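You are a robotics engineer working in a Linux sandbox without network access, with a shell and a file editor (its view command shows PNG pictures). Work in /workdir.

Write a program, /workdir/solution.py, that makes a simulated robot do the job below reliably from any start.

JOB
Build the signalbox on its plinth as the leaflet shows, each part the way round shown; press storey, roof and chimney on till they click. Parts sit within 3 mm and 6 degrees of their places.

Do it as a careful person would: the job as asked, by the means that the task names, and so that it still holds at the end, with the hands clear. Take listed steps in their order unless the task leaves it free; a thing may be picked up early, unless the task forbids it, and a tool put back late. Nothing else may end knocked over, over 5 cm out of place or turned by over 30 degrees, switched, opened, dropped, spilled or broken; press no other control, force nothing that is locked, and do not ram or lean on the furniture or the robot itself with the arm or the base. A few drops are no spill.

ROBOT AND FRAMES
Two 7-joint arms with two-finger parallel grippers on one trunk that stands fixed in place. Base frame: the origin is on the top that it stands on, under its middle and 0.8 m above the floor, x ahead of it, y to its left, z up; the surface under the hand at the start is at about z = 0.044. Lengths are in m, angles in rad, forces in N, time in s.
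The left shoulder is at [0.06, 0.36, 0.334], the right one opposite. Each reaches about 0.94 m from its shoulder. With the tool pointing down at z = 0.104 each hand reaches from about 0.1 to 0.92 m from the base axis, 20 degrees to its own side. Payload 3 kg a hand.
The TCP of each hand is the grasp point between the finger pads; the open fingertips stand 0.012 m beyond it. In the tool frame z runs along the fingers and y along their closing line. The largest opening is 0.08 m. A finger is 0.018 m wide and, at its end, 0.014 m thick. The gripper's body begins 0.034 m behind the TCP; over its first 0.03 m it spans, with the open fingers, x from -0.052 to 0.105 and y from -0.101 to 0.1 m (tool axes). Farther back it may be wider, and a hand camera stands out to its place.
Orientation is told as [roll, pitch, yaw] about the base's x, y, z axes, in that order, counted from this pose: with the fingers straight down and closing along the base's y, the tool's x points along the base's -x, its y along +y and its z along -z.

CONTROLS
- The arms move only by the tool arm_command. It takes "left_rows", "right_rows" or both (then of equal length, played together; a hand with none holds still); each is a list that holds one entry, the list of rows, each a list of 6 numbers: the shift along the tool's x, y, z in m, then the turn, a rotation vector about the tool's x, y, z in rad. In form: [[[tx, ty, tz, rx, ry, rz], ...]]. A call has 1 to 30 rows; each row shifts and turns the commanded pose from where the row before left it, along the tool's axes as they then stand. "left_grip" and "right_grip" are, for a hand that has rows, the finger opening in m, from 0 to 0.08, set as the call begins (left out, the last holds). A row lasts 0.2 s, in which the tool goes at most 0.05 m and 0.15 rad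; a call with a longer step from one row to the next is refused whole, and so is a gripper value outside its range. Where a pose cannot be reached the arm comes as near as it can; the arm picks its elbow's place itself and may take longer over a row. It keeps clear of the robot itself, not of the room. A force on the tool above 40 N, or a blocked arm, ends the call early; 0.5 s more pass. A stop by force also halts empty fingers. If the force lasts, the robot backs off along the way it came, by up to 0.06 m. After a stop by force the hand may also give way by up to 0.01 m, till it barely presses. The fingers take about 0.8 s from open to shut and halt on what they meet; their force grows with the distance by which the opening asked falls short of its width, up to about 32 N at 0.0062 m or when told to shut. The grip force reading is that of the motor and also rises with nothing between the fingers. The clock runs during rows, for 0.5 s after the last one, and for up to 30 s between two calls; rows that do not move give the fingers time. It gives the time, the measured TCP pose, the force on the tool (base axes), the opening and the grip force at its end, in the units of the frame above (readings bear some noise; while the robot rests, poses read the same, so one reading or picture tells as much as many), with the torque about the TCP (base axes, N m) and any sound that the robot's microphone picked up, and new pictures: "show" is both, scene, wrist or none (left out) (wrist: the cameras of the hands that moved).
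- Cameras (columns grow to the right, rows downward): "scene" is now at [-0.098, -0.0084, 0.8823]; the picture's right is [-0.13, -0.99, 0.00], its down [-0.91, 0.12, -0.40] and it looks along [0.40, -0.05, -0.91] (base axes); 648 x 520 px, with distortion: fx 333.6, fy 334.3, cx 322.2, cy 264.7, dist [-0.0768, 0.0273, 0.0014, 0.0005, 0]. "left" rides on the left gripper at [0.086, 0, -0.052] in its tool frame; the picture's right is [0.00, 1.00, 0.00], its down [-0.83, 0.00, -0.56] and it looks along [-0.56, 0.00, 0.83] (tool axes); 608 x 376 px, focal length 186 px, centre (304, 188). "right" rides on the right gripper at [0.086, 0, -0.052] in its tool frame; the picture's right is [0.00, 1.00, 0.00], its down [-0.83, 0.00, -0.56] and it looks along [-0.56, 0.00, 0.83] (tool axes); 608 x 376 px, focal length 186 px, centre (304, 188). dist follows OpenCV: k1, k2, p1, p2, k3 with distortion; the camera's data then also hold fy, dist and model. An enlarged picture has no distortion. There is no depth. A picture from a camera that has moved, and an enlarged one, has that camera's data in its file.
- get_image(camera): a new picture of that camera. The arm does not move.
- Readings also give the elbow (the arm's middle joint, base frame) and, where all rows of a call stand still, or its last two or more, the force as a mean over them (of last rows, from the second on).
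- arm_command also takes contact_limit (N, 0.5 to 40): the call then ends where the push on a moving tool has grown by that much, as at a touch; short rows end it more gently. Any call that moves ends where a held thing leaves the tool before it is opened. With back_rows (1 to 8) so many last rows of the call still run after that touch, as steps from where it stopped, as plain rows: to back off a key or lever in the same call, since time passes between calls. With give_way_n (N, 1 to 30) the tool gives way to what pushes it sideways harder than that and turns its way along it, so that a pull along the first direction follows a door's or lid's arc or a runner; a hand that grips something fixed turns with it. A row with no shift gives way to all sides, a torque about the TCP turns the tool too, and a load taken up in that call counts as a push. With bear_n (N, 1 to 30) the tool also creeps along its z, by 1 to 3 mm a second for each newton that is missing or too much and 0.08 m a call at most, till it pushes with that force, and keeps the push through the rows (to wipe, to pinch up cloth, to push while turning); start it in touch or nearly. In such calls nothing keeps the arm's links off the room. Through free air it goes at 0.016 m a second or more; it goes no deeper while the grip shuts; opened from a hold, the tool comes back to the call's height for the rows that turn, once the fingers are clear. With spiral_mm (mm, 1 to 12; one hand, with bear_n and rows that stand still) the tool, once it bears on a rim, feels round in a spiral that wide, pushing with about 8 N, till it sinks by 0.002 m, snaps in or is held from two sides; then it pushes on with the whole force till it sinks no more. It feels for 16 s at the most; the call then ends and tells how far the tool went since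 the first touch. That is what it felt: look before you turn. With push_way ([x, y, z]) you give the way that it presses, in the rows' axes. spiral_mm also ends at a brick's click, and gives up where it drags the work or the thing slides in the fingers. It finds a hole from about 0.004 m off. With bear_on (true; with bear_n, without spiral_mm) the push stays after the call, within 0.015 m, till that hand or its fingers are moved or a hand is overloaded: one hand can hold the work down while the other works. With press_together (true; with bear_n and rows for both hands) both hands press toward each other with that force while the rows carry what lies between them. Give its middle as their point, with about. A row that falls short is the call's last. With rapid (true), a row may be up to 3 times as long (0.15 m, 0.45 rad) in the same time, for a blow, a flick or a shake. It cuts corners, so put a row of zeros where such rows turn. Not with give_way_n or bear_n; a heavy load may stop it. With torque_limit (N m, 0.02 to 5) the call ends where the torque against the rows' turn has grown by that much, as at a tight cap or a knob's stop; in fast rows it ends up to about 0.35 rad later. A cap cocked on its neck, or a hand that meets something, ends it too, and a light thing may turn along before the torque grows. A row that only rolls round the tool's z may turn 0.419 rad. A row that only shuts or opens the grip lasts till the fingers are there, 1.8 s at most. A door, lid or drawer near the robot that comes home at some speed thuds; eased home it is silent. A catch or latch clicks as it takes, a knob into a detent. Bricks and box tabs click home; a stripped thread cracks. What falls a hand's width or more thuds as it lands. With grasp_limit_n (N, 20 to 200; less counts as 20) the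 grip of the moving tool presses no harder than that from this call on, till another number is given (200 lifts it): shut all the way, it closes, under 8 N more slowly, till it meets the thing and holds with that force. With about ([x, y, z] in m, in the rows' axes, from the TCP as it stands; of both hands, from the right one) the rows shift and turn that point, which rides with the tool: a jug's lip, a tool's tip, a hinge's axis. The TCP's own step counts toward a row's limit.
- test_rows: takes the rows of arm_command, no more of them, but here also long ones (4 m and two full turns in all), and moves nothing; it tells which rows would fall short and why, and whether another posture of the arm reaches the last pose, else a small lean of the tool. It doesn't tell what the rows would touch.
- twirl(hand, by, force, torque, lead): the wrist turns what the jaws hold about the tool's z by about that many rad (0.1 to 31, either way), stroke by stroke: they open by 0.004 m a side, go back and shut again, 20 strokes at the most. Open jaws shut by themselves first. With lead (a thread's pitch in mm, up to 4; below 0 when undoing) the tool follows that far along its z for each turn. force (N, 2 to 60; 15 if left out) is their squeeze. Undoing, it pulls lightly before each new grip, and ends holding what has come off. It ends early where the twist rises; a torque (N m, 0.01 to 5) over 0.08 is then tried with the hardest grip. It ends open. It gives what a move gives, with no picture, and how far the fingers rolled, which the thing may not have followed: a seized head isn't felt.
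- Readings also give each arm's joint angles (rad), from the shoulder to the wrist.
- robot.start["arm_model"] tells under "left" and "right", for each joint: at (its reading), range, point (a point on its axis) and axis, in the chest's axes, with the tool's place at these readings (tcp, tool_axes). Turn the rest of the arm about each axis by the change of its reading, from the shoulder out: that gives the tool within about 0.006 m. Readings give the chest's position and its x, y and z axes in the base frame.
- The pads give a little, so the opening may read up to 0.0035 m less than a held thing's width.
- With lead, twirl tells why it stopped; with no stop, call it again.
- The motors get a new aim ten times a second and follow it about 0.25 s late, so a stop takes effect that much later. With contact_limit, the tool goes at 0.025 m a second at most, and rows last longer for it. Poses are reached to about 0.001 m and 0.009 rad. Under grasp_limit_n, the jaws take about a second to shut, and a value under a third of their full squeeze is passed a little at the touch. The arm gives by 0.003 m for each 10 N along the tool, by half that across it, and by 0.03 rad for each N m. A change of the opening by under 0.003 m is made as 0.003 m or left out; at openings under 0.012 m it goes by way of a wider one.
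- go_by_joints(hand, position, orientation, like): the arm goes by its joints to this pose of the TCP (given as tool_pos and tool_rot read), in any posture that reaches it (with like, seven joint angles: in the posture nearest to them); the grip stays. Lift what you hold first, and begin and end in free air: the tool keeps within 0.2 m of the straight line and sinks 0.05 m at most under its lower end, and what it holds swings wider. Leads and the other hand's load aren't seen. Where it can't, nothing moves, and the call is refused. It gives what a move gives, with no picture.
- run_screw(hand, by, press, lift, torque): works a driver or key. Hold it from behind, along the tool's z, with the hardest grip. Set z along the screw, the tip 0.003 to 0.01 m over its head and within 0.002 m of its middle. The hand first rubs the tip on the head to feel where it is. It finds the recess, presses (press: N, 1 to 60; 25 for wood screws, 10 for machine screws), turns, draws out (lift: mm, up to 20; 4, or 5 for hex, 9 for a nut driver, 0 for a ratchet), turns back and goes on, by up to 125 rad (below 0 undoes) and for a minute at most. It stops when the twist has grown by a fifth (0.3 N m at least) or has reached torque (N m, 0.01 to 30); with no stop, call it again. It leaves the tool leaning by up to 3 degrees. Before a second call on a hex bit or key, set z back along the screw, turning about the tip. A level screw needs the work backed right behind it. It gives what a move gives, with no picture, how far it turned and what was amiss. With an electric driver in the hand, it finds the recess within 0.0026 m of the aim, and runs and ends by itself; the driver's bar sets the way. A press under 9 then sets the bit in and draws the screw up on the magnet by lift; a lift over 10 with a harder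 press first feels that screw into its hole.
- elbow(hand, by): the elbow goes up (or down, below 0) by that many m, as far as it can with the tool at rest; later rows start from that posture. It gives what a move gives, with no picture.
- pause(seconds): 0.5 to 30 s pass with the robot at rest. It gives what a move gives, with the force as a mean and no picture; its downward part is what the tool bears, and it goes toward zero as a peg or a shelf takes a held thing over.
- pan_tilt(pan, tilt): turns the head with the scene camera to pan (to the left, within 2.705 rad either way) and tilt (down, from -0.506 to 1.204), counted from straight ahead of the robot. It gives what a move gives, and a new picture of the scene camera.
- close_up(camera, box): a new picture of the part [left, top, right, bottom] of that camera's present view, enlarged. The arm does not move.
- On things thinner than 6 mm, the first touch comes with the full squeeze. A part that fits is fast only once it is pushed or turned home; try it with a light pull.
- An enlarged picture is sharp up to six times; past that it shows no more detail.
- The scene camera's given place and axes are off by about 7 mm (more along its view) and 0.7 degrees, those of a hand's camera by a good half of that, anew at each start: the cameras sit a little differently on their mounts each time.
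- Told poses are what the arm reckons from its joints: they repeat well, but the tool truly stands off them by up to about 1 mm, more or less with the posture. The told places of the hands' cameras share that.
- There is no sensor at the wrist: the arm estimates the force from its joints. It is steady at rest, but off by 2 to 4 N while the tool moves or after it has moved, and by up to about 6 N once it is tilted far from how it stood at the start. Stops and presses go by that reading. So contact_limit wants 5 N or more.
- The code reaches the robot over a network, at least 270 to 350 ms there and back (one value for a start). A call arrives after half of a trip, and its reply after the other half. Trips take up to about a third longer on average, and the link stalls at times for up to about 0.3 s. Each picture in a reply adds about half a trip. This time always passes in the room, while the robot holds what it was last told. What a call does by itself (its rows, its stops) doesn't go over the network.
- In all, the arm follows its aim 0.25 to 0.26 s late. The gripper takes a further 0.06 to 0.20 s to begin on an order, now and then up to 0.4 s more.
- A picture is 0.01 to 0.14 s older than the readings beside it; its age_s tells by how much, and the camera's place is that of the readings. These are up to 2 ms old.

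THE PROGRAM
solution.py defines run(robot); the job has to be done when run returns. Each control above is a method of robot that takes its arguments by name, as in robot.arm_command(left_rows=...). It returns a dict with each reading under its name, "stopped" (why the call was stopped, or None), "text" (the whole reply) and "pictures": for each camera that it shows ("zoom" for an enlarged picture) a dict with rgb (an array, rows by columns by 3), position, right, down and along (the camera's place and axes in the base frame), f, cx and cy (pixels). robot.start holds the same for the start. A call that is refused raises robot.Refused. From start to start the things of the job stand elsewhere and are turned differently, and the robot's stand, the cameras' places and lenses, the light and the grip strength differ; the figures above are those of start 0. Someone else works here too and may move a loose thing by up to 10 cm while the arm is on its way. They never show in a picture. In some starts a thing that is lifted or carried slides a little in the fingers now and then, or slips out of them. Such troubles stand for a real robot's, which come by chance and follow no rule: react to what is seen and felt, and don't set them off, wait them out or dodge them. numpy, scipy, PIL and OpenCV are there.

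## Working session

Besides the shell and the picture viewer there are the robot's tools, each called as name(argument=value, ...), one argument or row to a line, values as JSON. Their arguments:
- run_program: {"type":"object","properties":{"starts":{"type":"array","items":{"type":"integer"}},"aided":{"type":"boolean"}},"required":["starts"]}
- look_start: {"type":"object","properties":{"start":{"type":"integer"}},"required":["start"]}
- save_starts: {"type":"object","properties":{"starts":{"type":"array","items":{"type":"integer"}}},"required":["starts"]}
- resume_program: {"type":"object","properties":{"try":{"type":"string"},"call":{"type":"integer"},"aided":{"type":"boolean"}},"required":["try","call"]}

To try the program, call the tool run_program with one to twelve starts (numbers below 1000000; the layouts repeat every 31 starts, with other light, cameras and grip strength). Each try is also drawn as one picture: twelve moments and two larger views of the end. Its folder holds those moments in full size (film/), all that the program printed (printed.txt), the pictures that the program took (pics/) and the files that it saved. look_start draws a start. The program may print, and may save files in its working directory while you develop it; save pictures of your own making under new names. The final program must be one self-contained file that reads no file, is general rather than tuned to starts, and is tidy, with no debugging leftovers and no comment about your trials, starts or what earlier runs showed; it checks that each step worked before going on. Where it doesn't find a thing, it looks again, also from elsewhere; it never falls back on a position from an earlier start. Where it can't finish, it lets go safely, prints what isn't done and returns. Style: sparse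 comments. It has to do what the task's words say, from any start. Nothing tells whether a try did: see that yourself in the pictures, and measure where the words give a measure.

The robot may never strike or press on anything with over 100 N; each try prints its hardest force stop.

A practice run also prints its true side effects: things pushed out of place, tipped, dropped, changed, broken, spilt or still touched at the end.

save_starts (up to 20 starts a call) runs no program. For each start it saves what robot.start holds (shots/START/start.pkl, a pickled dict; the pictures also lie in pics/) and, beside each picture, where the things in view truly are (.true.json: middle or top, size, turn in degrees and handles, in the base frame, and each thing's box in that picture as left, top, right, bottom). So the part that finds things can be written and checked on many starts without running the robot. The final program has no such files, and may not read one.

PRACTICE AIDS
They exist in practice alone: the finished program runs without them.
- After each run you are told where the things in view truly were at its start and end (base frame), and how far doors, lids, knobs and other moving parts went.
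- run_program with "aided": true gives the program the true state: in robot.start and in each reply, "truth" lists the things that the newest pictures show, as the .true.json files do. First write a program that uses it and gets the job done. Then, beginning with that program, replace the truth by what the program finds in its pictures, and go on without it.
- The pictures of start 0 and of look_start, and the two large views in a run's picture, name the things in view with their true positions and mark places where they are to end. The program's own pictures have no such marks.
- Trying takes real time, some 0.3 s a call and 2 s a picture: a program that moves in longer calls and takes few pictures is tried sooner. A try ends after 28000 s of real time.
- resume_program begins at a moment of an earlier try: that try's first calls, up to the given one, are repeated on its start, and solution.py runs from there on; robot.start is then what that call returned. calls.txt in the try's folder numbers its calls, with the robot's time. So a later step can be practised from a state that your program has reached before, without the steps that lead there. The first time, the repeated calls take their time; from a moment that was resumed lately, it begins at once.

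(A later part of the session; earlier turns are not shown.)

```bash
cd /workdir && cat src/f_bench.py
```

```text
# ---------------------------------------------------------------- the bench, and looking at it

UNEXPLORED = np.array([solid((-100, 1200), (-900, 900), (-100, 120)), solid((360, 1200), (-900, 900), (0, 290)),
                       solid((550, 700), (-900, 900), (0, 1200), rot_z(53.3 * DEG)), *ROBOT_BOXES])
GROUND = np.array([solid((-900, 900), (-700, 900), (-100, -24)), solid((-251, 549), (-222, 98), (-100, -10))])
FURNISHING = np.array([
    solid((122, 550), (0, 30), (0, 306), shift(0, -0.090, -0.005) @ rot_x(-30 * DEG)),
    solid((122, 550), (-60, 110), (-10, 40)), solid((122, 550), (-25, 110), (40, 100)), solid((122, 550), (10, 110), (100, 255)),
    solid((45, 900), (112, 215), (-24, 80)), solid((60, 900), (215, 600), (-24, 150)), solid((380, 650), (130, 330), (-24, 300)),
    solid((-165, 100), (112, 215), (-24, -9)), solid((-162, -100), (130, 200), (-24, 20)),
    solid((-900, 900), (280, 400), (-24, 1200), rot_z(53.3 * DEG)),
    solid((-79, 103), (-54, 54), (-10, -4)), solid((440, 460), (-182, -162), (-10, 0))])
PATCHES = [('left', 0.42, 0.25), ('left', 0.23, 0.25), ('left', 0.24, -0.02), ('right', 0.24, -0.1), ('right', 0.22, -0.33)]
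FAR_PATCHES = [('left', 0.55, 0.12), ('left', 0.28, 0.45), ('left', 0.08, 0.12), ('right', 0.08, -0.15), ('right', 0.25, -0.52)]
PLAINEST_LAST = ['window wall', 'door wall', 'long blind wall', 'short blind wall', 'roof', 'storey', 'floor',
                 'stairs', 'chimney', 'heater', 'lever frame']


def lattice(xs, ys, step):
    x, y = np.meshgrid(np.arange(*xs, step), np.arange(*ys, step))
    return np.c_[x.ravel(), y.ravel(), np.zeros(x.size)]


def disc(middle, radius, step):
    points = lattice((-radius, radius), (-radius, radius), step)
    return points[np.linalg.norm(points, axis=1) < radius] + (middle[0], middle[1], 0)


WORKSPACE = lattice((0.08, 0.53), (-0.52, 0.46), 0.007)
TABLE = lattice((0, 0.75), (-0.6, 0.6), 0.007)


def in_sight(eyes, points, boxes):
    """For each eye, which of the points no box hides."""
    c, R, h = split(boxes)
    start = np.einsum('ebi,bij->ebj', eyes[:, None] - c, R)[:, None].astype(np.float32)
    rate = np.einsum('pbi,bij->pbj', points[:, None] - c, R).astype(np.float32) - start + np.float32(1e-9)
    middle, spread = -start / rate, h.astype(np.float32) / np.abs(rate)
    enter, leave = (middle - spread).max(-1), (middle + spread).min(-1)
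    return ~((enter < leave) & (leave > 0) & (enter < 0.99)).any(2)


def insight(part, eyes, boxes, count=80):
    """How firmly a picture from each eye would fix the part's pose."""
    shape, T = part.shape, part.pose
    points, runs = apply(T, shape.points[:count]), shape.runs[:count] @ T[:3, :3].T
    outlook = ((apply(inv(T), eyes) - shape.centre) @ OUTLOOKS.T).argmax(1)
    rays = points - eyes[:, None]
    pull = np.cross(rays, runs) / (rays ** 2).sum(2, keepdims=True)
    pull *= (shape.edge_shows[outlook, :count] & in_sight(eyes, points, boxes))[..., None]
    J = np.concatenate([pull, np.cross(points - part.middle(), pull) / shape.radius], 2)
    return J.transpose(0, 2, 1) @ J


def outline_of(target):
    return target.outline() if isinstance(target, Part) else target


def sight_worth(target, eyes, boxes, earlier):
    """What a picture of a part, or of some points, from each eye would add to those from the earlier eyes."""
    if isinstance(target, Part):
        firmness = insight(target, np.vstack([eyes] + earlier), boxes)
        return np.linalg.det(4 * np.eye(6) + firmness[len(eyes):].sum(0) + firmness[:len(eyes)]) ** 0.5
    ways = unit(np.vstack([eyes] + earlier) - target.mean(0))
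    aside = np.linalg.norm(np.cross(ways[:len(eyes), None], ways[len(eyes):]), axis=2).min(1, initial=1)
    return in_sight(eyes, target[::1 + len(target) // 40], boxes).mean(1) ** 2 * (0.15 + aside)


class Bench(Rig):
    def __init__(self, robot):
        super().__init__(robot)
        self.plinth, self.parts = plinth_part(), kit_parts()
        self.named = {part.name: part for part in self.parts + [self.plinth]}
        self.racks, self.sightings, self.plinth_views, self.posts = NOTHING, [], [], []

    def ground(self):
        return carried(self.plinth.pose, GROUND)

    def things(self, *left_out):
        """Boxes for all that stands on the ground."""
        if self.plinth.pose is None:
            return ROBOT_BOXES
        names = [part.name for part in left_out if part]
        known = [part.boxes() for name, part in self.named.items() if part.pose is not None and name not in names]
        return np.vstack([carried(self.plinth.pose, FURNISHING), ROBOT_BOXES, self.racks] + known)

    def scene(self, *left_out):
        return UNEXPLORED if self.plinth.pose is None else np.vstack([self.ground(), self.things(*left_out)])

    def go(self, arm, q):
        arm.travel(q, self.scene(arm.holds))

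    def park(self, arm):
        if np.abs(arm.q - PARKED).max() > 0.3:
            try:
                self.go(arm, PARKED)
            except NoWay:
                self.go(arm.other, PARKED)
                self.go(arm, PARKED)

    def snap(self, arm, points, margin=0.01):
        """An enlarged picture of the points from where the arm stands."""
        local = apply(inv(arm.eye()), points)
        depth = np.maximum(local[:, 2:], 0.03)
        uv, border = local[:, :2] / depth * FOCAL + FRAME / 2, margin / depth * FOCAL
        low, high = np.clip((uv - border).min(0), 0, FRAME), np.clip((uv + border).max(0), 0, FRAME)
        half = FRAME / 2 * np.clip(((high - low) / FRAME).max(), 1 / 6, 1)
        middle = np.clip((low + high) / 2, half, FRAME - half)
        box = np.round(np.r_[middle - half, middle + half]).astype(int).tolist()
        picture = self.call('close_up', camera=arm.name, box=box)['pictures']['zoom']
        return View(picture, arm, np.vstack([arm.bulk(), arm.other.bulk(), ROBOT_BOXES]))

    def move_to_see(self, arm, target, distances, slants, blockers, earlier):
        """Bring the camera to the sight of the target that adds most to those from the earlier camera poses, if there is one."""
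        points, scene = outline_of(target), self.scene(arm.holds)
        aims = [rot_z(azimuth) @ rot_y(np.pi - slant * DEG) @ shift(z=-distance)
                for distance in np.atleast_1d(distances) for slant in slants for azimuth in np.arange(12) * np.pi / 6]
        aims = shift(*(points.min(0) + points.max(0)) / 2) @ np.array(aims)
        worth = sight_worth(target, aims[:, :3, 3], np.vstack([blockers, arm.other.bulk()]), [eye[:3, 3] for eye in earlier])
        holds = np.array([rot_z(roll * DEG) @ rot_x(-0.25) @ inv(CAMERA) for roll in (90, 30, 150, -90)])
        goals, worth = (aims[:, None] @ holds).reshape(-1, 4, 4), np.repeat(worth, len(holds))
        free = separation(carried(goals, arm.outline()), arm.surroundings(scene)) > 0.025
        free &= worth > 0.15 * (worth * free).max()
        q, ease = arm.reach(goals[free], scene)
        merit = np.clip(ease - 0.03, 0, 0.6) * worth[free] * arm.nearness(q) ** 0.5
        for eye in earlier:
            merit *= 1 + 0.15 * np.linalg.norm(goals[free, :3, 1] - eye[:3, 0], axis=1)
        for k in np.argsort(-merit)[:min(4, np.count_nonzero(merit))]:
            with contextlib.suppress(NoWay):
                self.go(arm, q[k])
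                return True
        return False

    def look(self, arm, target, distances, slants, count, blockers, earlier=(), margin=0.01):
        views = []
        while len(views) < count and self.move_to_see(arm, target, distances, slants, blockers, [view.camera for view in [*earlier, *views]]):
            views.append(self.snap(arm, outline_of(target), margin))
        return views

    def look_at(self, target, *how, **more):
        """The same, with the nearer arm if it can."""
        for arm in self.arms if outline_of(target)[:, 1].mean() > -0.04 else self.arms[::-1]:
            if arm.holds is None:
                self.park(arm.other)
                views = self.look(arm, target, *how, **more)
                if views:
                    return views
        return []

    def places(self, points, scene):
        """Poses at the points on which a loose part can rest: level, or sloping over the board's edge."""
        table, board = self.ground()
        low, high = table[2] + table[14], board[2] + board[14]
        points = np.c_[points[:, :2], np.full(len(points), high)]
        edge = board[None] + np.r_[np.zeros(14), 1]
        out = point_distance(points, edge)[:, 0]
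        level = standing_at(points - np.outer(out > 0, UP) * (high - low))
        near = np.abs(out - 0.01) < 0.035
        fall = np.hstack([point_distance(points[near] + MM * axis, edge) - out[near, None] for axis in np.eye(3)[:2]])
        sloping = standing_at(points[near] - np.outer(np.clip(0.25 * out[near], -0.004, 0.012), UP))
        sloping[:, :3, :3] = Rotation.from_rotvec(0.25 * np.cross(UP, unit(np.c_[fall, 0 * out[near]]))).as_matrix()
        places = np.vstack([level, sloping])
        return places[point_distance(places[:, :3, 3] + (0, 0, 0.016), scene).min(1) > 0]

    def find_plinth(self):
        self.park(self.right)
        area, views = lattice((0.25, 0.56), (-0.1, 0.26), 0.007) + (0, 0, 0.014), []
        for _ in range(3):
            views += self.look(self.left, area, 0.45, (15, 30), 3, self.things(), views)
            self.left.white = white_of(views)
            for guess in sweep(self.plinth, UPRIGHT, standing_at(area), views, NOTHING, self.random, 3)[0]:
                if self.calibrate(self.look(self.left, self.plinth.outline(guess), 0.36, (20, 35, 50), 4, self.things()), guess):
                    return
        raise Trouble('the plinth is not to be seen')

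    def calibrate(self, views, T):
        """Learn from pictures of the plinth where it stands and how the cameras sit."""
        for tolerances in ([0.008] * 5 + [0.004] * 5 + [0.002] * 5, [0.003] * 3 + [0.0015] * 4):
            seen = Sighting(self.plinth, T, views, tolerances, self.random)
            seen.home, seen.hold = shift(*T[:2, 3], 0.024) @ rot_z(heading(T)), within((1e3, 1e3, 0.3), (0.03, 0.03, 100))
            reconcile([seen], self.arms)
            T = seen.pose
        self.note('calibrate', T, seen.shares, seen.trust)
        if len(views) < 3 or np.median(seen.shares * (seen.trust > 0.2)) < 0.65:
            return False
        self.plinth.pose, self.plinth_views, self.sightings = shift(*T[:3, 3]) @ rot_z(heading(T)), views, [seen]
        return True

    def scan(self, patches):
        views = []
        for name, *middle in patches:
            arm, points = getattr(self, name), self.places(disc(middle, 0.19, 0.03), self.scene(*self.parts))[:, :3, 3]
            self.park(arm.other)
            views += self.look(arm, points + (0, 0, 0.02), 0.42, (5, 20, 32), 2, self.things(*self.parts)) if len(points) else []
        return views

    def guesses(self, part, rests, points, views, count=6):
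        scene, things = self.scene(part), self.things(part)
        places = np.vstack([self.places(points, scene), self.perches(points, part)])
        return sweep(part, rests, places, [view.behind(things) for view in views], scene, self.random, count)

    def perches(self, points, part):
        """Poses at the points on top of the plinth and, for a part that was dropped, of the other parts."""
        below = [other.boxes() for other in self.named.values()
                 if other.pose is not None and other is not part and (part.dropped or other is self.plinth)]
        eye = np.array([0.3, 0, 20])
        depths = box_depths(eye, points - eye, np.vstack(below))
        return standing_at(eye + (points - eye)[depths < 1] * depths[depths < 1, None])

    def survey(self):
        self.find_plinth()
        views = self.scan(PATCHES)
        self.right.white = white_of([view for view in views if view.arm is self.right] or views)
        closer = self.look(self.right, self.plinth.outline(), 0.27, (20, 35, 50), 4, self.things(self.plinth))
        self.calibrate(self.plinth_views + [view.behind(self.things(self.plinth)) for view in closer], self.plinth.pose)
        for part in map(self.named.get, PLAINEST_LAST):
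            poses, scores = self.guesses(part, UPRIGHT + part.topples, WORKSPACE, views)
            part.pose = poses[0]
            self.note('survey', part, scores[:3])
        walls = [part for part in self.parts if 'wall' in part.name]
        self.racks = np.array([solid(np.multiply((-1, 1), wall.body[0, 12] / MM), (side * 2.5, side * 8), (0, 15), wall.pose)
                               for wall in walls for side in (1, -1)])

    def examine(self, part, guess):
        """Look closely where the part may lie, and tell whether it is there."""
        part.pose, things, views = guess, self.things(part), []
        for count in (2, 1):
            views += self.look_at(part, 0.25, (20, 35, 50), count, things, views, margin=0.025)
            if not views:
                break
            shown = [view.behind(things) for view in views]
            half_turned = guess @ shift(*part.shape.centre) @ rot_z(np.pi) @ shift(*-part.shape.centre)
            found = np.vstack([self.guesses(part, rests, disc(part.middle(), 0.022, 0.005), views, 4)[0]
                               for rests in [UPRIGHT + TOPPLED] + [LEANING] * part.dropped])
            poses, scores = climb(part.shape, np.vstack([[guess, half_turned], found]), shown, [0.003] * 3 + [0.0015] * 3, self.random, 300)
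            seen = max((Sighting(part, T, shown, [0.002] * 3 + [0.001] * 3, self.random)
                        for T in poses[distinct(part.shape, poses, scores, 4, 0.002)]), key=Sighting.merit)
            self.note('examine', part.name, seen.merit(), seen.shares, seen.scores)
            if seen.merit() > 0.6 and len(views) > 1:
                self.settle(part, seen)
                self.sightings.append(seen)
                reconcile(self.sightings, self.arms)
                part.pose = seen.pose
                self.note('found', part, seen.trust)
                return True
            if seen.merit() < 0.5:
                break
        part.pose = None
        return False

    def settle(self, part, seen):
        """Where the part is seen to lie about level on the table or the board, take it to lie just so."""
        reconcile(self.sightings + [seen], self.arms)
        up = seen.pose[2, :3]
        lean = np.cross(seen.pose[:3, np.abs(up).argmax()] * np.sign(up[np.abs(up).argmax()]), UP)
        level = nudge(seen.pose, np.r_[0, 0, 0, lean])
        for floor in self.ground():
            sink = part.outline(level)[:, 2].min() - floor[2] - floor[14]
            if np.linalg.norm(lean) < 2 * DEG and abs(sink) < 0.003:
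                seen.home, seen.hold = raised(level, -sink), within((1e3, 1e3, 0.7), (0.3, 0.3, 100))

    def locate(self, part):
        """Find the part: where it was seen last, else around there, else anywhere in reach."""
        if part.pose is not None:
            guess = part.pose
            part.forget()
            if self.examine(part, guess):
                return
        around = disc(part.last_seen, 0.18, 0.007)
        for attempt in range(4):
            if attempt % 2:
                points, views = TABLE, self.scan(PATCHES + FAR_PATCHES)
            else:
                targets = np.vstack([self.places(around, self.scene(*self.parts))[:, :3, 3], part.last_seen])
                points, views = around, self.look_at(targets, 0.38 - 0.03 * attempt, (5, 20, 32), 3 + attempt, self.things(*self.parts))
            poses, scores = self.guesses(part, UPRIGHT + TOPPLED, points, views)
            if part.dropped or attempt > 1:
                leaning, their_scores = self.guesses(part, LEANING, points, views)
                poses = np.vstack([poses, leaning])[np.argsort(-np.r_[scores, their_scores - 0.02])]
                scores = np.sort(np.r_[scores, their_scores - 0.02])[::-1]
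            middles = poses[:, :3, :3] @ part.shape.centre + poses[:, :3, 3]
            fresh = [k for k in range(len(poses)) if (np.linalg.norm(middles[:k] - middles[k], axis=1) > 0.02).all()]
            self.note('search', part.name, middles[fresh], scores[fresh], poses[0])
            if any(self.examine(part, poses[k]) for k in fresh[:1 + (attempt + 1) // 2]):
                return
        raise Trouble('the %s is not to be found' % part.name)

    def check_door(self, storey):
        """The storey's ends differ only in the door: look at one, and turn the pose round if need be."""
        patch = np.array([(57, y, z) for y in (7, 12, 18) for z in (5, 10, 16)]) * MM
        both, votes = np.vstack([patch, patch * (1, -1, 1)]), 0
        ends = {1: storey.pose, -1: storey.pose @ rot_z(np.pi)}
        for side in sorted(ends, key=lambda side: -apply(ends[side], patch[0])[2]) * 2:
            points = apply(ends[side], both)
            for view in self.look_at(points + 0.01 * ends[side][:3, 0], 0.25, (35, 50), 1, self.things(), margin=0.03):
                eye = view.camera[:3, 3]
                if in_sight(eye[None], points, self.things()).mean() > 0.7 and unit(eye - points[0]) @ ends[side][:3, 0] > 0.2:
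                    u, v = np.clip(view.project(points)[0], 0, view.size - 1).astype(int).T
                    door, boards = np.median(view.evidence(0)[8 + GREEN][v, u].reshape(2, -1), axis=1) / 127
                    votes += side * np.clip(3 * (door - boards - 0.5), -1, 1)
                    self.note('door', side, door, boards)
            if abs(votes) > 0.8:
                break
        storey.pose = ends[1 if votes >= 0 else -1]

    def note(self, *words):
        pass
```

```bash
cd /workdir && cat src/h_plan.py; cat devtail.py body.py
```

```text
# ---------------------------------------------------------------- choosing grasps and places

STANDOFF = 0.11
MEETINGS = np.array([shift(x, 0, z) @ rot_z(yaw) @ rot_x(tip) @ rot_y(roll) for x, z in ((0.25, 0.12), (0.26, 0.2), (0.28, 0.3))
                     for yaw in (-0.5, 0, 0.5) for tip in (-0.4, 0, 0.4) for roll in np.arange(12) * np.pi / 6])

Pick = collections.namedtuple('Pick', 'arm pose posture approach opening grasp width')
Target = collections.namedtuple('Target', 'kind worth pose posture taker', defaults=[None])


class Planner(Bench):
    def fitness(self, part, grasps, T, play, need, enough, arms=None):
        """How well the arms can take the part at T by each grasp, indexed by arm, copy of the pose and grasp."""
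        tools = (part.copies(T)[:, None] @ grasps.tool).reshape(-1, 4, 4)
        openings, merit = np.tile(opened(grasps.width, play), part.turns), np.tile(grasps.merit, part.turns)
        family = (grasps.family + 1000 * np.arange(part.turns)[:, None]).ravel()
        lean = np.arccos(np.clip(-tools[:, 2, 2], -1, 1))
        value = (lean < 100 * DEG) * (merit > 0) / (1 + (lean / 1.1) ** 2)
        for boxes, scale in ((self.ground(), 2.5), (self.things(part), 1)):
            k = np.flatnonzero(value)
            value[k] *= np.clip((scale * hand_room(tools[k], openings[k], boxes) - need) / (enough - need), 0, 1) ** 0.7
        order = np.argsort(value * merit)
        leaders = {family[k]: k for k in order[value[order] > 0]}
        table = np.zeros((2, family.max() + 1))
        for row, arm in zip(table, self.arms):
            if arm in (arms or self.arms):
                row[list(leaders)] = arm.reach(tools[list(leaders.values())], self.scene(part), True)[1]
        return (np.clip(table[:, family], 0, 0.6) / 0.6 * value).reshape(2, part.turns, -1)

    def seat_of(self, part):
        return self.plinth.pose @ part.seat

    def seatings(self, part, grasps, arms=None):
        """Poses at which the part may be let go over its seat, each with the fitness of the grasps there."""
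        heights = (0, 0.006, 0.009, 0.012, 0.015) if part.depth > 0.03 else (0,)
        poses = [raised(self.plinth.pose @ part.set_down, height) for height in heights]
        return [(T, self.fitness(part, grasps, T, SEAT_PLAY, 0.0006, 0.003, arms) * (0.5 - 10 * height if height else 1))
                for T, height in zip(poses, heights)]

    def free_spot(self, part):
        """The place on the board with most room around it that both arms reach."""
        points = apply(self.plinth.pose, lattice((-0.12, 0.25), (-0.16, -0.09), 0.01) + (0, 0, -0.01))
        room = point_distance(points + (0, 0, 0.02), self.things(part)).min(1)
        return points[np.argmax(np.minimum(room, part.shape.radius + 0.07) - 0.05 * np.abs(points[:, 1]))]

    def stages(self, part):
        """Poses in which the part may be put on the board to be gripped anew, each with the fitness of the grasps there."""
        lying = max(UPRIGHT + TOPPLED, key=lambda rest: rest[2, :3] @ part.pose[2, :3])
        rests = [rest for rest in UPRIGHT + TOPPLED if (rest is lying or rest is UPRIGHT[0]) and is_steady(part.shape, rest)]
        spot, things = shift(*self.free_spot(part)), self.things(part)
        poses = [spot @ rot_z(yaw) @ resting(part.shape, rest) for rest in rests
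                 for yaw in np.arange(0, 2 * np.pi / (part.turns if rest is UPRIGHT[0] else 1), np.pi / 4)]
        return [(T, self.fitness(part, part.grasps, T, PICK_PLAY, 0.002, 0.007).max(1))
                for T in poses if separation(carried(T[None], part.body), things)[0] > 0.008]

    def entry(self, part, tool):
        """The pose from which the hand goes straight in to the tool pose."""
        backs = np.array([tool @ shift(z=-back) for back in np.arange(0.025, 0.1, 0.005)])
        return backs[np.argmax(np.minimum(separation(carried(backs, hand_boxes(0)), part.boxes()), 0.012))]

    def overhead(self, part, T):
        """How far the part has to rise from T to be clear of what is around it."""
        lifts = np.arange(0.02, 0.12, 0.005)
        room = separation(carried(standing_at(np.outer(lifts, UP)) @ T, part.body), self.scene(part))
        return lifts[np.argmax(np.minimum(room, 0.018) - 0.14 * lifts)]

    def way_in(self, arm, part, T, grasp, opening, lift):
        """Postures before and above the part at T, if the hand can go straight from one by the grasp to the other."""
        tool, scene = T @ grasp, self.scene(part)
        ends = [self.entry(part.at(T), tool), raised(tool, lift)]
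        passed = np.array([blend(tool, end, s) for end in ends for s in (0.15, 0.3, 0.6, 1)])
        room = hand_room(passed, np.full(len(passed), opening), scene)
        return arm.reach_around(tool, ends, scene) if room.min() > 0.0005 and room[3] > 0.003 else None

    def set_down(self, arm, part, grasp, width, stages):
        """The best target among its seat and the stages for a part that is held by the grasp."""
        grasps, side = Grasps(grasp[None], np.array([width]), np.ones(1), np.zeros(1, int)), self.arms.index(arm)
        options = [('seat', T, value) for T, value in self.seatings(part, grasps, [arm])]
        options += [('stage', T, 0.6 * worth * self.fitness(part, grasps, T, SEAT_PLAY, 0.001, 0.007, [arm])) for T, worth in stages]
        ranked = [(value[side, k, 0] * part.trust(kind, twin) / (1 + 0.1 * gap(twin, part.pose)[1]), kind, twin)
                  for kind, T, value in options for k, twin in enumerate(part.copies(T))]
        best = Target(None, 0, None, None)
        for value, kind, T in sorted(ranked, key=lambda option: -option[0])[:12]:
            postures = value > 1.5 * best.worth and self.way_in(arm, part, T, grasp, opened(width, SEAT_PLAY), self.overhead(part, T))
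            if postures and value * arm.nearness(postures[1]) > best.worth:
                best = Target(kind, value * arm.nearness(postures[1]), T, postures[1])
        return best

    def meeting(self, arm, part, grasp, width):
        """The best target in the air at which the other hand takes the part over, by a grasp that suits its seat."""
        other, grasps = arm.other, part.grasps
        value = part.seat_value[self.arms.index(other)] * grasps.merit
        value[value > 0] *= side_by_side(grasp, width, grasps.tool[value > 0], grasps.width[value > 0])
        for k in distinct(part.shape, grasps.tool, value, 4, 0.015):
            found = (value[k] > 0 and self.set_down(other, part, grasps.tool[k], grasps.width[k], []).kind
                     and self.meet(arm, part, grasp, grasps.tool[k]))
            if found:
                T, mine, theirs = found
                taker = Pick(other, T, theirs, grasps.tool[k], opened(grasps.width[k], PICK_PLAY), grasps.tool[k], grasps.width[k])
                return Target('meeting', 0.4 * value[k] * arm.nearness(mine) * part.trust('meeting', T), T, mine, taker)
        return Target(None, 0, None, None)

    def meet(self, arm, part, grasp, taken):
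        """A pose of the part in the air, the holder's posture there and the taker's just short of it."""
        across = (taken - grasp)[:3, 2] * (1 if arm is self.left else -1)
        turn = Rotation.align_vectors([(0, 1, 0)], [unit(across)])[0].as_rotvec()
        poses, scene = MEETINGS @ pose(turn=turn) @ shift(*-part.shape.centre), self.scene(part)
        for tool in (grasp, taken, grasp @ shift(z=-STANDOFF), taken @ shift(z=-STANDOFF)):
            poses = poses[((poses @ tool)[:, 2, 2] < 0.3) & (separation(carried(poses @ tool, hand_boxes(0.08)), scene) > 0.025)]
        (mine, ease), (_, their_ease) = arm.reach(poses @ grasp, scene, True), arm.other.reach(poses @ taken, scene, True)
        merit = np.clip(np.minimum(ease, their_ease), 0, 0.6) * arm.nearness(mine) / (0.2 + poses[:, 2, 3])
        merit *= [part.trust('meeting', T) for T in poses]
        for k in np.argsort(-merit)[:min(8, np.count_nonzero(merit))]:
            theirs = arm.other.reach_around(poses[k] @ taken, [poses[k] @ taken @ shift(z=-STANDOFF)], scene)
            with arm.imagined(mine[k]):
                if theirs and arm.other.link_margins(theirs[0], scene).min() > 0:
                    return poses[k], mine[k], theirs[0]
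        return None

    def destination(self, arm, part, grasp, width):
        """Where a part that is held by the grasp had best go next."""
        best = self.set_down(arm, part, grasp, width, part.stages or [])
        if part.stages is not None and best.worth < 0.25 * part.best:
            best = max(best, self.meeting(arm, part, grasp, width), key=lambda target: target.worth)
        return best

    def appraise(self, part):
        part.grasps, part.stages = grasps_of(part), None
        part.seat_value = np.max([value.max(1) for _, value in self.seatings(part, part.grasps)], axis=0)
        part.best = (part.seat_value * part.grasps.merit).max()

    def detour_value(self, part, ways):
        """The worth of each grasp for passing the part to the other hand, or for putting it down once or twice first."""
        grasps, stages, value = part.grasps, self.stages(part), np.zeros_like(part.seat_value)
        had = sum([fitness.max(1) for _, fitness in ways] + [fitness for _, fitness in stages], value) > 0
        for side, worth in enumerate(part.seat_value[::-1] * grasps.merit):
            for k in distinct(part.shape, grasps.tool, worth, 16, 0.015):
                gains = had[side] & (value[side] < 0.3 * worth[k])
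                both = side_by_side(grasps.tool[k], grasps.width[k], grasps.tool[gains], grasps.width[gains])
                value[side, gains] = np.maximum(value[side, gains], 0.4 * worth[k] * both)
        for _ in range(2):
            onward = np.maximum(part.seat_value, value) * grasps.merit
            part.stages = [(T, (fitness * onward).max()) for T, fitness in stages]
            value = np.max([value] + [0.6 * worth * fitness for (_, worth), (_, fitness) in zip(part.stages, stages)], axis=0)
        return np.maximum(part.seat_value, value)

    def choose_grasp(self, part):
        """A way to pick the part up: for its seat if that can be, else to grip it anew, at need with the hand askew."""
        def with_fitness(way, factor=1.0):
            return way, factor * self.fitness(part, way, part.pose, PICK_PLAY, 0.0015, 0.006) * way.merit

        self.appraise(part)
        ways = [with_fitness(part.grasps)]
        choice = (self.best_way(part, ways, part.seat_value, 0.15 * part.best)
                  or self.best_way(part, ways, self.detour_value(part, ways), 0.012 * part.best))
        if choice is None:
            ways += [with_fitness(skewed(part, part.grasps, skew), 0.5) for skew in SKEWS]
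            choice = self.best_way(part, ways, self.detour_value(part, ways), 0)
        if choice is None:
            raise Trouble('the %s lies where no hand can take it' % part.name)
        return choice

    def best_way(self, part, ways, onward, least):
        grasps, value = part.grasps, np.array([fitness for _, fitness in ways]) * onward[:, None]
        for arm, tool in part.misses:
            tools = part.copies(part.pose)[:, None] @ grasps.tool
            alike = (tools[..., :3, :3] * tool[:3, :3]).sum((2, 3)) > 2.6
            value[:, self.arms.index(arm)] *= np.where(alike, 0.3, 0.7)
        choice, most = None, 0
        for _ in range(40):
            best = way, side, turn, k = np.unravel_index(value.argmax(), value.shape)
            if value[best] <= max(least, 1.5 * most):
                break
            arm, T, approach = self.arms[side], part.copies(part.pose)[turn], ways[way][0]
            opening = opened(approach.width[k], PICK_PLAY)
            postures = self.way_in(arm, part, T, approach.tool[k], opening, self.overhead(part, T))
            if postures:
                with arm.imagined(postures[1]):
                    target = self.destination(arm, part.at(T), grasps.tool[k], grasps.width[k])
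                    worth = value[best] * arm.nearness(target.posture) if target.kind else 0
                if worth > most:
                    choice, most = Pick(arm, T, postures[0], approach.tool[k], opening, grasps.tool[k], grasps.width[k]), worth
                    self.note('grasp', arm.name, value[best], 'way', way, 'merit', grasps.merit[k], 'onward', onward[side, k], target.kind, grasps.tool[k] @ DOWN)
            value[way, side, turn, grasps.family == grasps.family[k]] *= 0.7
            value[best] = 0
        return choice


import pickle, time, traceback, warnings
warnings.simplefilter('ignore')
NAMES = {'plinth': 'stone plinth', 'floor': 'plank floor', 'heater': 'black model heater', 'storey': 'glazed storey', 'roof': 'slate roof', 'chimney': 'brick chimney', 'stairs': 'green staircase'}
np.set_printoptions(suppress=True, linewidth=200)
def desc(T): return '%s %s' % (np.round(T[:3, 3] * 1e3, 1), np.round(Rotation.from_matrix(T[:3, :3]).as_euler('xyz', True), 1))
class Dev(BASE):
    def __init__(s, robot):
        s.log = []; s.moves = []; s.truth = {}; s.tag = ''; s.t = 0; s.n = 0; s.out = open('notes.txt', 'w', buffering=1); s.raw = open('raw.txt', 'w', buffering=1); s.brief = []
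        super().__init__(robot); s.take(robot.start)
    def take(s, r):
        for t in r.get('truth') or []:
            if 'size' in t: s.truth[t['name']] = t
    def call(s, c, **a):
        if c == 'go_by_joints':
            h = getattr(s, a['hand']); s.moves.append([a['hand'], h.q, np.array(a['like']), h.other.q, h.width, False])
        try: r = super().call(c, **a)
        except Trouble as e:
            s.n += 1; s.note('in', c, [desc(x.tool) for x in s.arms]); raise
        except s.robot.Refused as e:
            if c == 'go_by_joints': s.moves[-1][-1] = True
            else: s.note('REFUSED', c, str(e)[:150])
            raise
        s.take(r); s.t = r.get('time_s', s.t); s.n += 1
        if c != 'close_up': print('##', s.n, c, {k: (len(v[0]) if 'rows' in k else v) for k, v in a.items() if k not in ('like', 'orientation')}, '\n', r['text'], file=s.raw)
        extra = [l for l in r['text'].split('\n') if l.strip() and not l.strip().startswith(('left', 'right', 'chest', 'head', 'time_s', 'stopped', 'truth'))] if c != 'close_up' else []
        if r['stopped'] or extra: s.note('stop', str(r['stopped']).split(';')[0][-60:], extra or '')
        if c == 'close_up': s.pic = r['pictures']['zoom']
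        return r
    def snap(s, arm, points, *a, **k):
        v = super().snap(arm, points, *a, **k); v.id = len(s.log)
        s.log.append(dict(tag=s.tag, cam=arm.name, pic=s.pic, hands=v.hands, mount=arm.mount_error.copy(), white=arm.white, TL=s.left.tool, TR=s.right.tool, wl=s.left.width, wr=s.right.width,
                          truth=dict(s.truth), t=s.t, n=s.n, racks=s.racks, holds={a.name: (a.holds.name, a.hold) for a in s.arms if a.holds}, poses={n: (p.pose, p.fitted) for n, p in s.named.items()}))
        return v
    def word(s, x):
        if isinstance(x, Part):
            t = s.truth.get(NAMES.get(x.name, x.name))
            return '%s %s' % (x.name, desc(x.pose)) + (' off truth %s' % np.round((x.middle() - t['centre']) * 1e3, 1) if t else '')
        return desc(x) if getattr(x, 'shape', 0) == (4, 4) else np.round(x, 2) if isinstance(x, (float, np.floating, np.ndarray)) else x
    def note(s, *w):
        print('[%d %.0fs p%d]' % (s.n, s.t, len(s.log)), *map(s.word, w), file=s.out)
        if w[0] == 'TROUBLE': print('%.0fs' % s.t, w[1])
    def install(s, part):
        s.tag = part.name; s.note('=====', part.name); return super().install(part)
    def save(s): pickle.dump(s.log, open('log.pkl', 'wb')); pickle.dump(s.moves, open('moves.pkl', 'wb'))
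def run(robot):
    d = Dev(robot)
    try:
        d.build()
    except Trouble as e:
        print('GAVE UP', e)
    except Exception:
        print(traceback.format_exc()[-500:])
    finally:
        print('%.0fs cpu %.0f fitted' % (d.t, time.process_time()), sum(p.fitted for p in d.parts)); d.save()
```

```bash
cd /workdir && cat src/i_build.py
```

```text
# ---------------------------------------------------------------- building

class Builder(Planner):
    def pick(self, part):
        choice = self.choose_grasp(part)
        arm, part.pose = choice.arm, choice.pose
        part.misses.append((arm, part.pose @ choice.grasp))
        self.park(arm.other)
        arm.grip(choice.opening)
        self.go(arm, choice.posture)
        view = self.snap(arm, part.outline(), 0.015).behind(self.things(part))
        found = fit(part.shape, part.pose, [view], (3, 2, 1.5, 1, 0.6, 0.5), (part.pose, within(1, 0.5)))
        self.note('before grasp', found.share, found.seen, offset(part.pose, found.pose) / np.repeat([MM, DEG], 3))
        if found.share < 0.5 and found.seen > 20:
            part.misses.pop()
            raise Trouble('the %s is no longer where it was' % part.name)
        part.pose = found.pose
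        self.close_on(part, choice)
        part.misses.pop()
        return arm

    def close_on(self, part, choice):
        """From the posture before the part, go in and shut the fingers on it."""
        arm, _, _, approach, opening, grasp, width = choice
        start, goal = arm.aim, part.pose @ approach
        if arm.move(self.entry(part, goal), goal, step=0.0045, contact_limit=9) or not arm.is_at(goal, 0.003):
            arm.move(start)
            raise Trouble('the fingers met something on the way to the %s' % part.name)
        arm.grip(0)
        self.note('gripped', arm.width / MM, width / MM, arm.force)
        if not max(width - 0.0045, 0.0006) < arm.width < max(width + 0.0015, opening - PICK_PLAY + 0.0015):
            arm.grip(opening)
            arm.move(start)
            raise Trouble('the fingers did not close on the %s' % part.name)
        arm.hold = squared(inv(arm.tool) @ goal @ inv(grasp), grasp)
        arm.holds, arm.held_width, arm.span, arm.other.holds, part.setbacks = part, arm.width, width, None, []

    def lift(self, arm):
        part = arm.holds
        if separation(part.boxes()[None], self.scene(part))[0] < 0.004:
            height = self.overhead(part, part.pose)
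            arm.move(raised(arm.aim, 0.012), step=0.004) or arm.move(raised(arm.aim, height - 0.012), step=0.012)

    def steady(self, view, base, part):
        """The view, shifted so that the base stands in it just where it is taken to be."""
        found = fit(base.shape, base.pose, [view.behind(self.things(base))], (2.5, 1.5, 1, 0.6, 0.5), (base.pose, within(1.2, 0.2)))
        self.note('steady', view.arm.name, found.share, found.seen, offset(base.pose, found.pose) / np.repeat([MM, DEG], 3))
        view.drift = base.pose @ inv(found.pose) if found.share > 0.45 else np.eye(4)
        return view.behind(self.things(part))

    def post(self, arm, part, T):
        """Bring the other hand's camera to where it shows the part best when that is at T."""
        blockers = np.vstack([self.things(part), carried(T @ inv(part.pose), arm.bulk()[:len(PALM) + 6]) if arm.holds else NOTHING])
        if self.move_to_see(arm.other, part.at(T), (0.3, 0.38), (40, 52, 62, 72), blockers, [arm.eye()] + self.posts):
            self.posts.append(arm.other.eye())

    def watch(self, arm, part):
        """Pictures of the part and its base from the working hand and from the other, if that is posted."""
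        base = self.named[part.base]
        points = np.vstack([part.outline(), base.outline()])
        return [self.steady(self.snap(hand, points), base, part) for hand in [arm] + [arm.other] * bool(self.posts)]

    def gauge(self, arm, views):
        """Measure how the part sits in the hand; gives the pose at which the pictures show it."""
        part, tool = arm.holds, views[0].drift @ arm.tool
        spread = np.kron(np.eye(2), tool[:3, :3])
        firmness = spread @ within((3, 0.5, 3), (0.25, 4, 0.25)) @ spread.T
        fits = []
        for slips in (SLIPS, WIDE_SLIPS):
            guesses = tool @ slips @ arm.hold
            for T in [tool @ arm.hold] + list(guesses[np.argsort(-likeness(part.shape, guesses, views, 0.002, 200))[:3]]):
                found = fit(part.shape, T, views, (2.5, 1.5, 1, 0.6, 0.5), (T, firmness))
                fits.append((likeness(part.shape, found.pose[None], views, 0.0008, 400)[0] + 0.5 * found.share + 0.05 * (not fits), found))
            found = max(fits, key=lambda pair: pair[0])[1]
            self.note('gauge', found.share, found.seen, offset(arm.hold, inv(tool) @ found.pose) / np.repeat([MM, DEG], 3), np.array([f[0] for f in fits]))
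            if found.share > 0.65:
                break
        if found.share < 0.5:
            return tool @ arm.hold
        arm.hold = inv(tool) @ found.pose
        part.pose = arm.tool @ arm.hold
        return found.pose

    def own_view(self, arm):
        return self.snap(arm, arm.holds.outline(), 0.02).behind(self.things(arm.holds))

    def deliver(self, arm):
        """Take the part that the arm holds one step on: to its seat, to the other hand or onto the board."""
        part = arm.holds
        self.lift(arm)
        target = self.destination(arm, part, inv(arm.hold), arm.span)
        if part.stages is None and (part.setbacks or not target.kind):
            self.detour_value(part, [])
            target = self.destination(arm, part, inv(arm.hold), arm.span)
        self.note('deliver', target.kind, target.worth, target.kind and inv(self.plinth.pose) @ target.pose)
        if not target.kind or len(part.setbacks) > 3:
            return self.put_down(arm)
        part.setbacks.append((target.kind, target.pose))
        self.park(arm.other)
        self.go(arm, target.posture)
        self.posts = []
        if target.kind == 'meeting':
            return self.hand_over(arm, target.taker)
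        if target.kind == 'seat':
            self.seat(arm, target.pose)
        else:
            self.stage(arm, target.pose)
        self.release(arm)
        part.pose = target.pose
        if target.kind == 'seat':
            self.finish(arm, part)

    def tool_for(self, arm, T):
        """The tool pose that puts the held part at T."""
        goal = T @ inv(arm.hold)
        if gap(goal, arm.tool)[1] > 0.25 or hand_room(goal[None], opened(np.array([arm.span]), SEAT_PLAY), self.scene(arm.holds))[0] < -0.001:
            raise Shifted('the %s has slid in the fingers' % arm.holds.name)
        return goal

    def stage(self, arm, T):
        self.gauge(arm, [self.own_view(arm)])
        goal = self.tool_for(arm, T)
        arm.move(raised(goal, 0.004), step=0.005, contact_limit=9) or arm.move(raised(goal, -0.001), step=0.001, contact_limit=5)

    def hand_over(self, arm, taker):
        part = arm.holds
        taker.arm.grip(taker.opening)
        self.go(taker.arm, taker.posture)
        self.gauge(arm, [self.own_view(arm), self.snap(taker.arm, part.outline(), 0.02).behind(self.things(part))])
        if not side_by_side(inv(arm.hold), arm.span, taker.grasp[None], np.array([taker.width]))[0]:
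            raise Shifted('the %s has slid in the fingers' % part.name)
        self.close_on(part, taker)
        arm.grip(opened(arm.span, PICK_PLAY))
        arm.move(arm.aim @ shift(z=-0.03), step=0.008) or arm.move(arm.aim @ shift(z=0.03 - STANDOFF))

    def put_down(self, arm):
        """Lower what the hand holds onto a free place on the board till it touches, and let go."""
        part = arm.holds
        height = max(-apply(DOWN @ arm.hold, part.shape.corners)[:, 2].min(), 0.012)
        spot = shift(*self.free_spot(part))
        goals = np.array([raised(spot, height + 0.04) @ rot_z(yaw) @ DOWN for yaw in np.arange(12) * np.pi / 6])
        q, ease = arm.reach(goals, self.scene(part), True)
        room = hand_room(raised(goals, -0.04), np.full(len(goals), 0.08), self.things(part))
        best = np.argmax(np.clip(ease, 0, 0.6) * (0.001 + np.maximum(room, 0)) * arm.nearness(q))
        self.park(arm.other)
        self.go(arm, q[best])
        arm.move(raised(arm.aim, -0.03), step=0.005, contact_limit=7) or arm.move(raised(arm.aim, -0.014), step=0.002, contact_limit=5)
        self.release(arm)
        part.dropped = True

    def release(self, arm):
        part, arm.holds = arm.holds, None
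        part.pose = arm.tool @ arm.hold
        arm.grip(opened(arm.span, SEAT_PLAY))
        arm.move(self.entry(part, arm.aim), step=0.008)

    def seat(self, arm, T):
        part = arm.holds
        rim = part.depth - (T[2, 3] - (self.plinth.pose @ part.set_down)[2, 3])
        ready = raised(T, rim + 0.007)
        for attempt in range(3):
            self.post(arm, part, ready)
            for look in range(3):
                before = arm.hold
                hold = inv(arm.tool) @ self.gauge(arm, self.watch(arm, part))
                self.tool_for(arm, T)
                if look and gap(before, arm.hold)[0] < 0.0015 and gap(before, arm.hold)[1] < 1.2 * DEG:
                    break
                self.note('lower', arm.move(ready @ inv(hold), step=0.005, contact_limit=10))
            if self.insert(arm, T @ inv(hold), rim):
                return
            arm.move(raised(arm.tool, ready[2, 3] - (arm.tool @ hold)[2, 3]), step=0.004)
        raise Trouble('the %s does not go into its place' % part.name)

    def insert(self, arm, goal, rim):
        """Lower the hand to the goal, feeling for the way in where the part lands on the rim."""
        def height():
            self.note('  at', offset(goal, arm.tool) / np.repeat([MM, DEG], 3), arm.force)
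            return arm.tool[2, 3] - goal[2, 3]

        part, clicks = arm.holds, self.clicks
        arm.move(raised(goal, rim + 0.002), step=0.003)
        stopped = arm.move(raised(goal, max(rim - 0.005, -0.001)), step=0.001, contact_limit=7)
        if part.clicks:
            arm.bear(24, -UP, 8)
            if self.clicks == clicks and height() > 0.0012:
                arm.move(raised(goal, rim + 0.002), step=0.002)
                arm.bear(26, -UP, spiral_mm=3)
            part.clicked = self.clicks > clicks
            return height() < 0.0012 or part.clicked
        if stopped and height() > rim - 0.0015:
            arm.bear(10, -UP, spiral_mm=3)
            if height() > rim - 0.002:
                return False
            goal = shift(*(arm.tool - goal)[:2, 3]) @ goal
        if height() > 0.006:
            arm.move(raised(goal, 0.003), step=0.003, contact_limit=10)
        arm.bear(7, -UP)
        return height() < max(0.0018, rim - 0.015)

    def push(self, part, T, ways, travel, force):
        """Push with the fingertips on the part till it stands at T; it begins that far short of it."""
        value = self.fitness(part, ways, T, 0, 0.0005, 0.006) / [[[1 + 0.1 * np.abs(arm.q - PARKED).sum() ** -0.5]] for arm in self.arms]
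        for side, turn, k in zip(*np.unravel_index(np.argsort(-value, axis=None)[:8], value.shape)):
            arm, goal = self.arms[side], part.copies(T)[turn] @ ways.tool[k]
            short = shift(*(0.004 * unit(travel) + travel))
            postures = value[side, turn, k] > 0 and self.way_in(arm, part, short @ part.copies(T)[turn], ways.tool[k], ways.width[k], 0)
            if postures:
                break
        else:
            raise Trouble('no hand can push on the %s' % part.name)
        self.park(arm.other)
        self.posts = []
        arm.grip(ways.width[k])
        self.go(arm, postures[0])
        start = arm.aim
        arm.move(short @ goal, step=0.005, contact_limit=9) or arm.move(goal, step=0.0015, contact_limit=8)
        self.note('  pushed', offset(goal, arm.tool) / np.repeat([MM, DEG], 3), arm.force)
        arm.bear(force, -travel, 8)
        self.note('  bore', offset(goal, arm.tool) / np.repeat([MM, DEG], 3), arm.force)
        arm.move(arm.aim @ shift(z=-0.012), start, step=0.008)
        return arm

    def press(self, part, height):
        ways = pushes([shift(*part.top) @ rot_z(yaw) @ DOWN for yaw in ([0] if part.name == 'storey' else np.arange(4) * np.pi / 4)],
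                      0.046 if part.name == 'storey' else 0)
        clicks = self.clicks
        arm = self.push(part, self.seat_of(part), ways, height * UP, 30 if part.clicks else 8)
        part.clicked |= self.clicks > clicks
        return arm

    def slide_in(self, stairs):
        ways = pushes([shift(0.005, -0.0283 + 0.00519 * k, 0.0136 + 0.0072 * k) @ rot_z(yaw * DEG) @ rot_x((54 + lean) * DEG)
                       @ shift(z=0.009 * np.sin(lean * DEG)) @ DOWN @ rot_z(roll * DEG)
                       for k in (1, 2) for yaw in (-8, 0) for lean in (6, 12) for roll in (75, 90, 105)])
        return self.push(stairs, raised(self.seat_of(stairs), 0.003), ways, -STAIRS_SLIDE * self.plinth.pose[:3, 1], 6)

    def misfit(self, arm, part):
        """How far the pictures show the part to be from its seat."""
        seat = min(part.copies(self.seat_of(part)), key=lambda twin: gap(twin, part.pose)[1])
        if not self.posts:
            self.post(arm, part, seat)
        views = self.watch(arm, part)
        higher = standing_at(np.outer(np.arange(0.002, part.depth + MM, 0.002), UP)) @ seat
        guesses = [seat, part.pose, *higher[np.argsort(-likeness(part.shape, higher, views, 0.0015, 300))[:4]]]
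        fits = [fit(part.shape, T, views, prior=(T, within(0.7, 1))) for T in guesses]
        merits = [likeness(part.shape, found.pose[None], views, 0.0008, 400)[0] + 0.5 * found.share for found in fits]
        found = fits[np.argmax(merits) if max(merits) > merits[0] + 0.02 else 0]
        part.pose, error = found.pose, offset(seat @ shift(*part.shape.centre), found.pose @ shift(*part.shape.centre))
        self.note('misfit', found.share, found.seen, error / np.repeat([MM, DEG], 3), np.array(merits))
        if found.share < 0.5 and not part.clicked:
            raise Trouble('the %s is not seen in its place' % part.name)
        return error * (1, 1, 1, 1, 1, part.turns <= 4)

    def finish(self, arm, part):
        if part.name == 'stairs':
            arm = self.slide_in(part)
            part.pose = self.seat_of(part)
        for attempt in range(3):
            error = self.misfit(arm, part)
            near = np.linalg.norm(error[:2]) < 0.0025 and error[2] < 0.0018 and np.linalg.norm(error[3:]) < 3 * DEG
            if part.clicked or near and (attempt == 2 or not part.clicks):
                part.pose, part.fitted = self.seat_of(part), True
                return
            if np.linalg.norm(error[:2]) > 0.0025 or attempt == 2:
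                break
            arm = self.press(part, max(error[2], 0) + 0.002)
        raise Trouble('the %s does not sit right' % part.name)

    def holder(self):
        return next((arm for arm in self.arms if arm.holds), None)

    def install(self, part):
        for _ in range(14):
            try:
                if self.holder():
                    self.gauge(self.holder(), [self.own_view(self.holder())])
                else:
                    self.locate(part)
                    if part.name == 'storey':
                        self.check_door(part)
                    self.pick(part)
                self.deliver(self.holder())
                if part.fitted:
                    return
            except Shifted as trouble:
                self.note('TROUBLE', trouble)
                del part.setbacks[-1:]
            except Trouble as trouble:
                self.note('TROUBLE', trouble)
        raise Trouble('the %s would not go into its place' % part.name)

    def build(self):
        self.survey()
        for part in self.parts:
            self.install(part)


def run(robot):
    Builder(robot).build()
```

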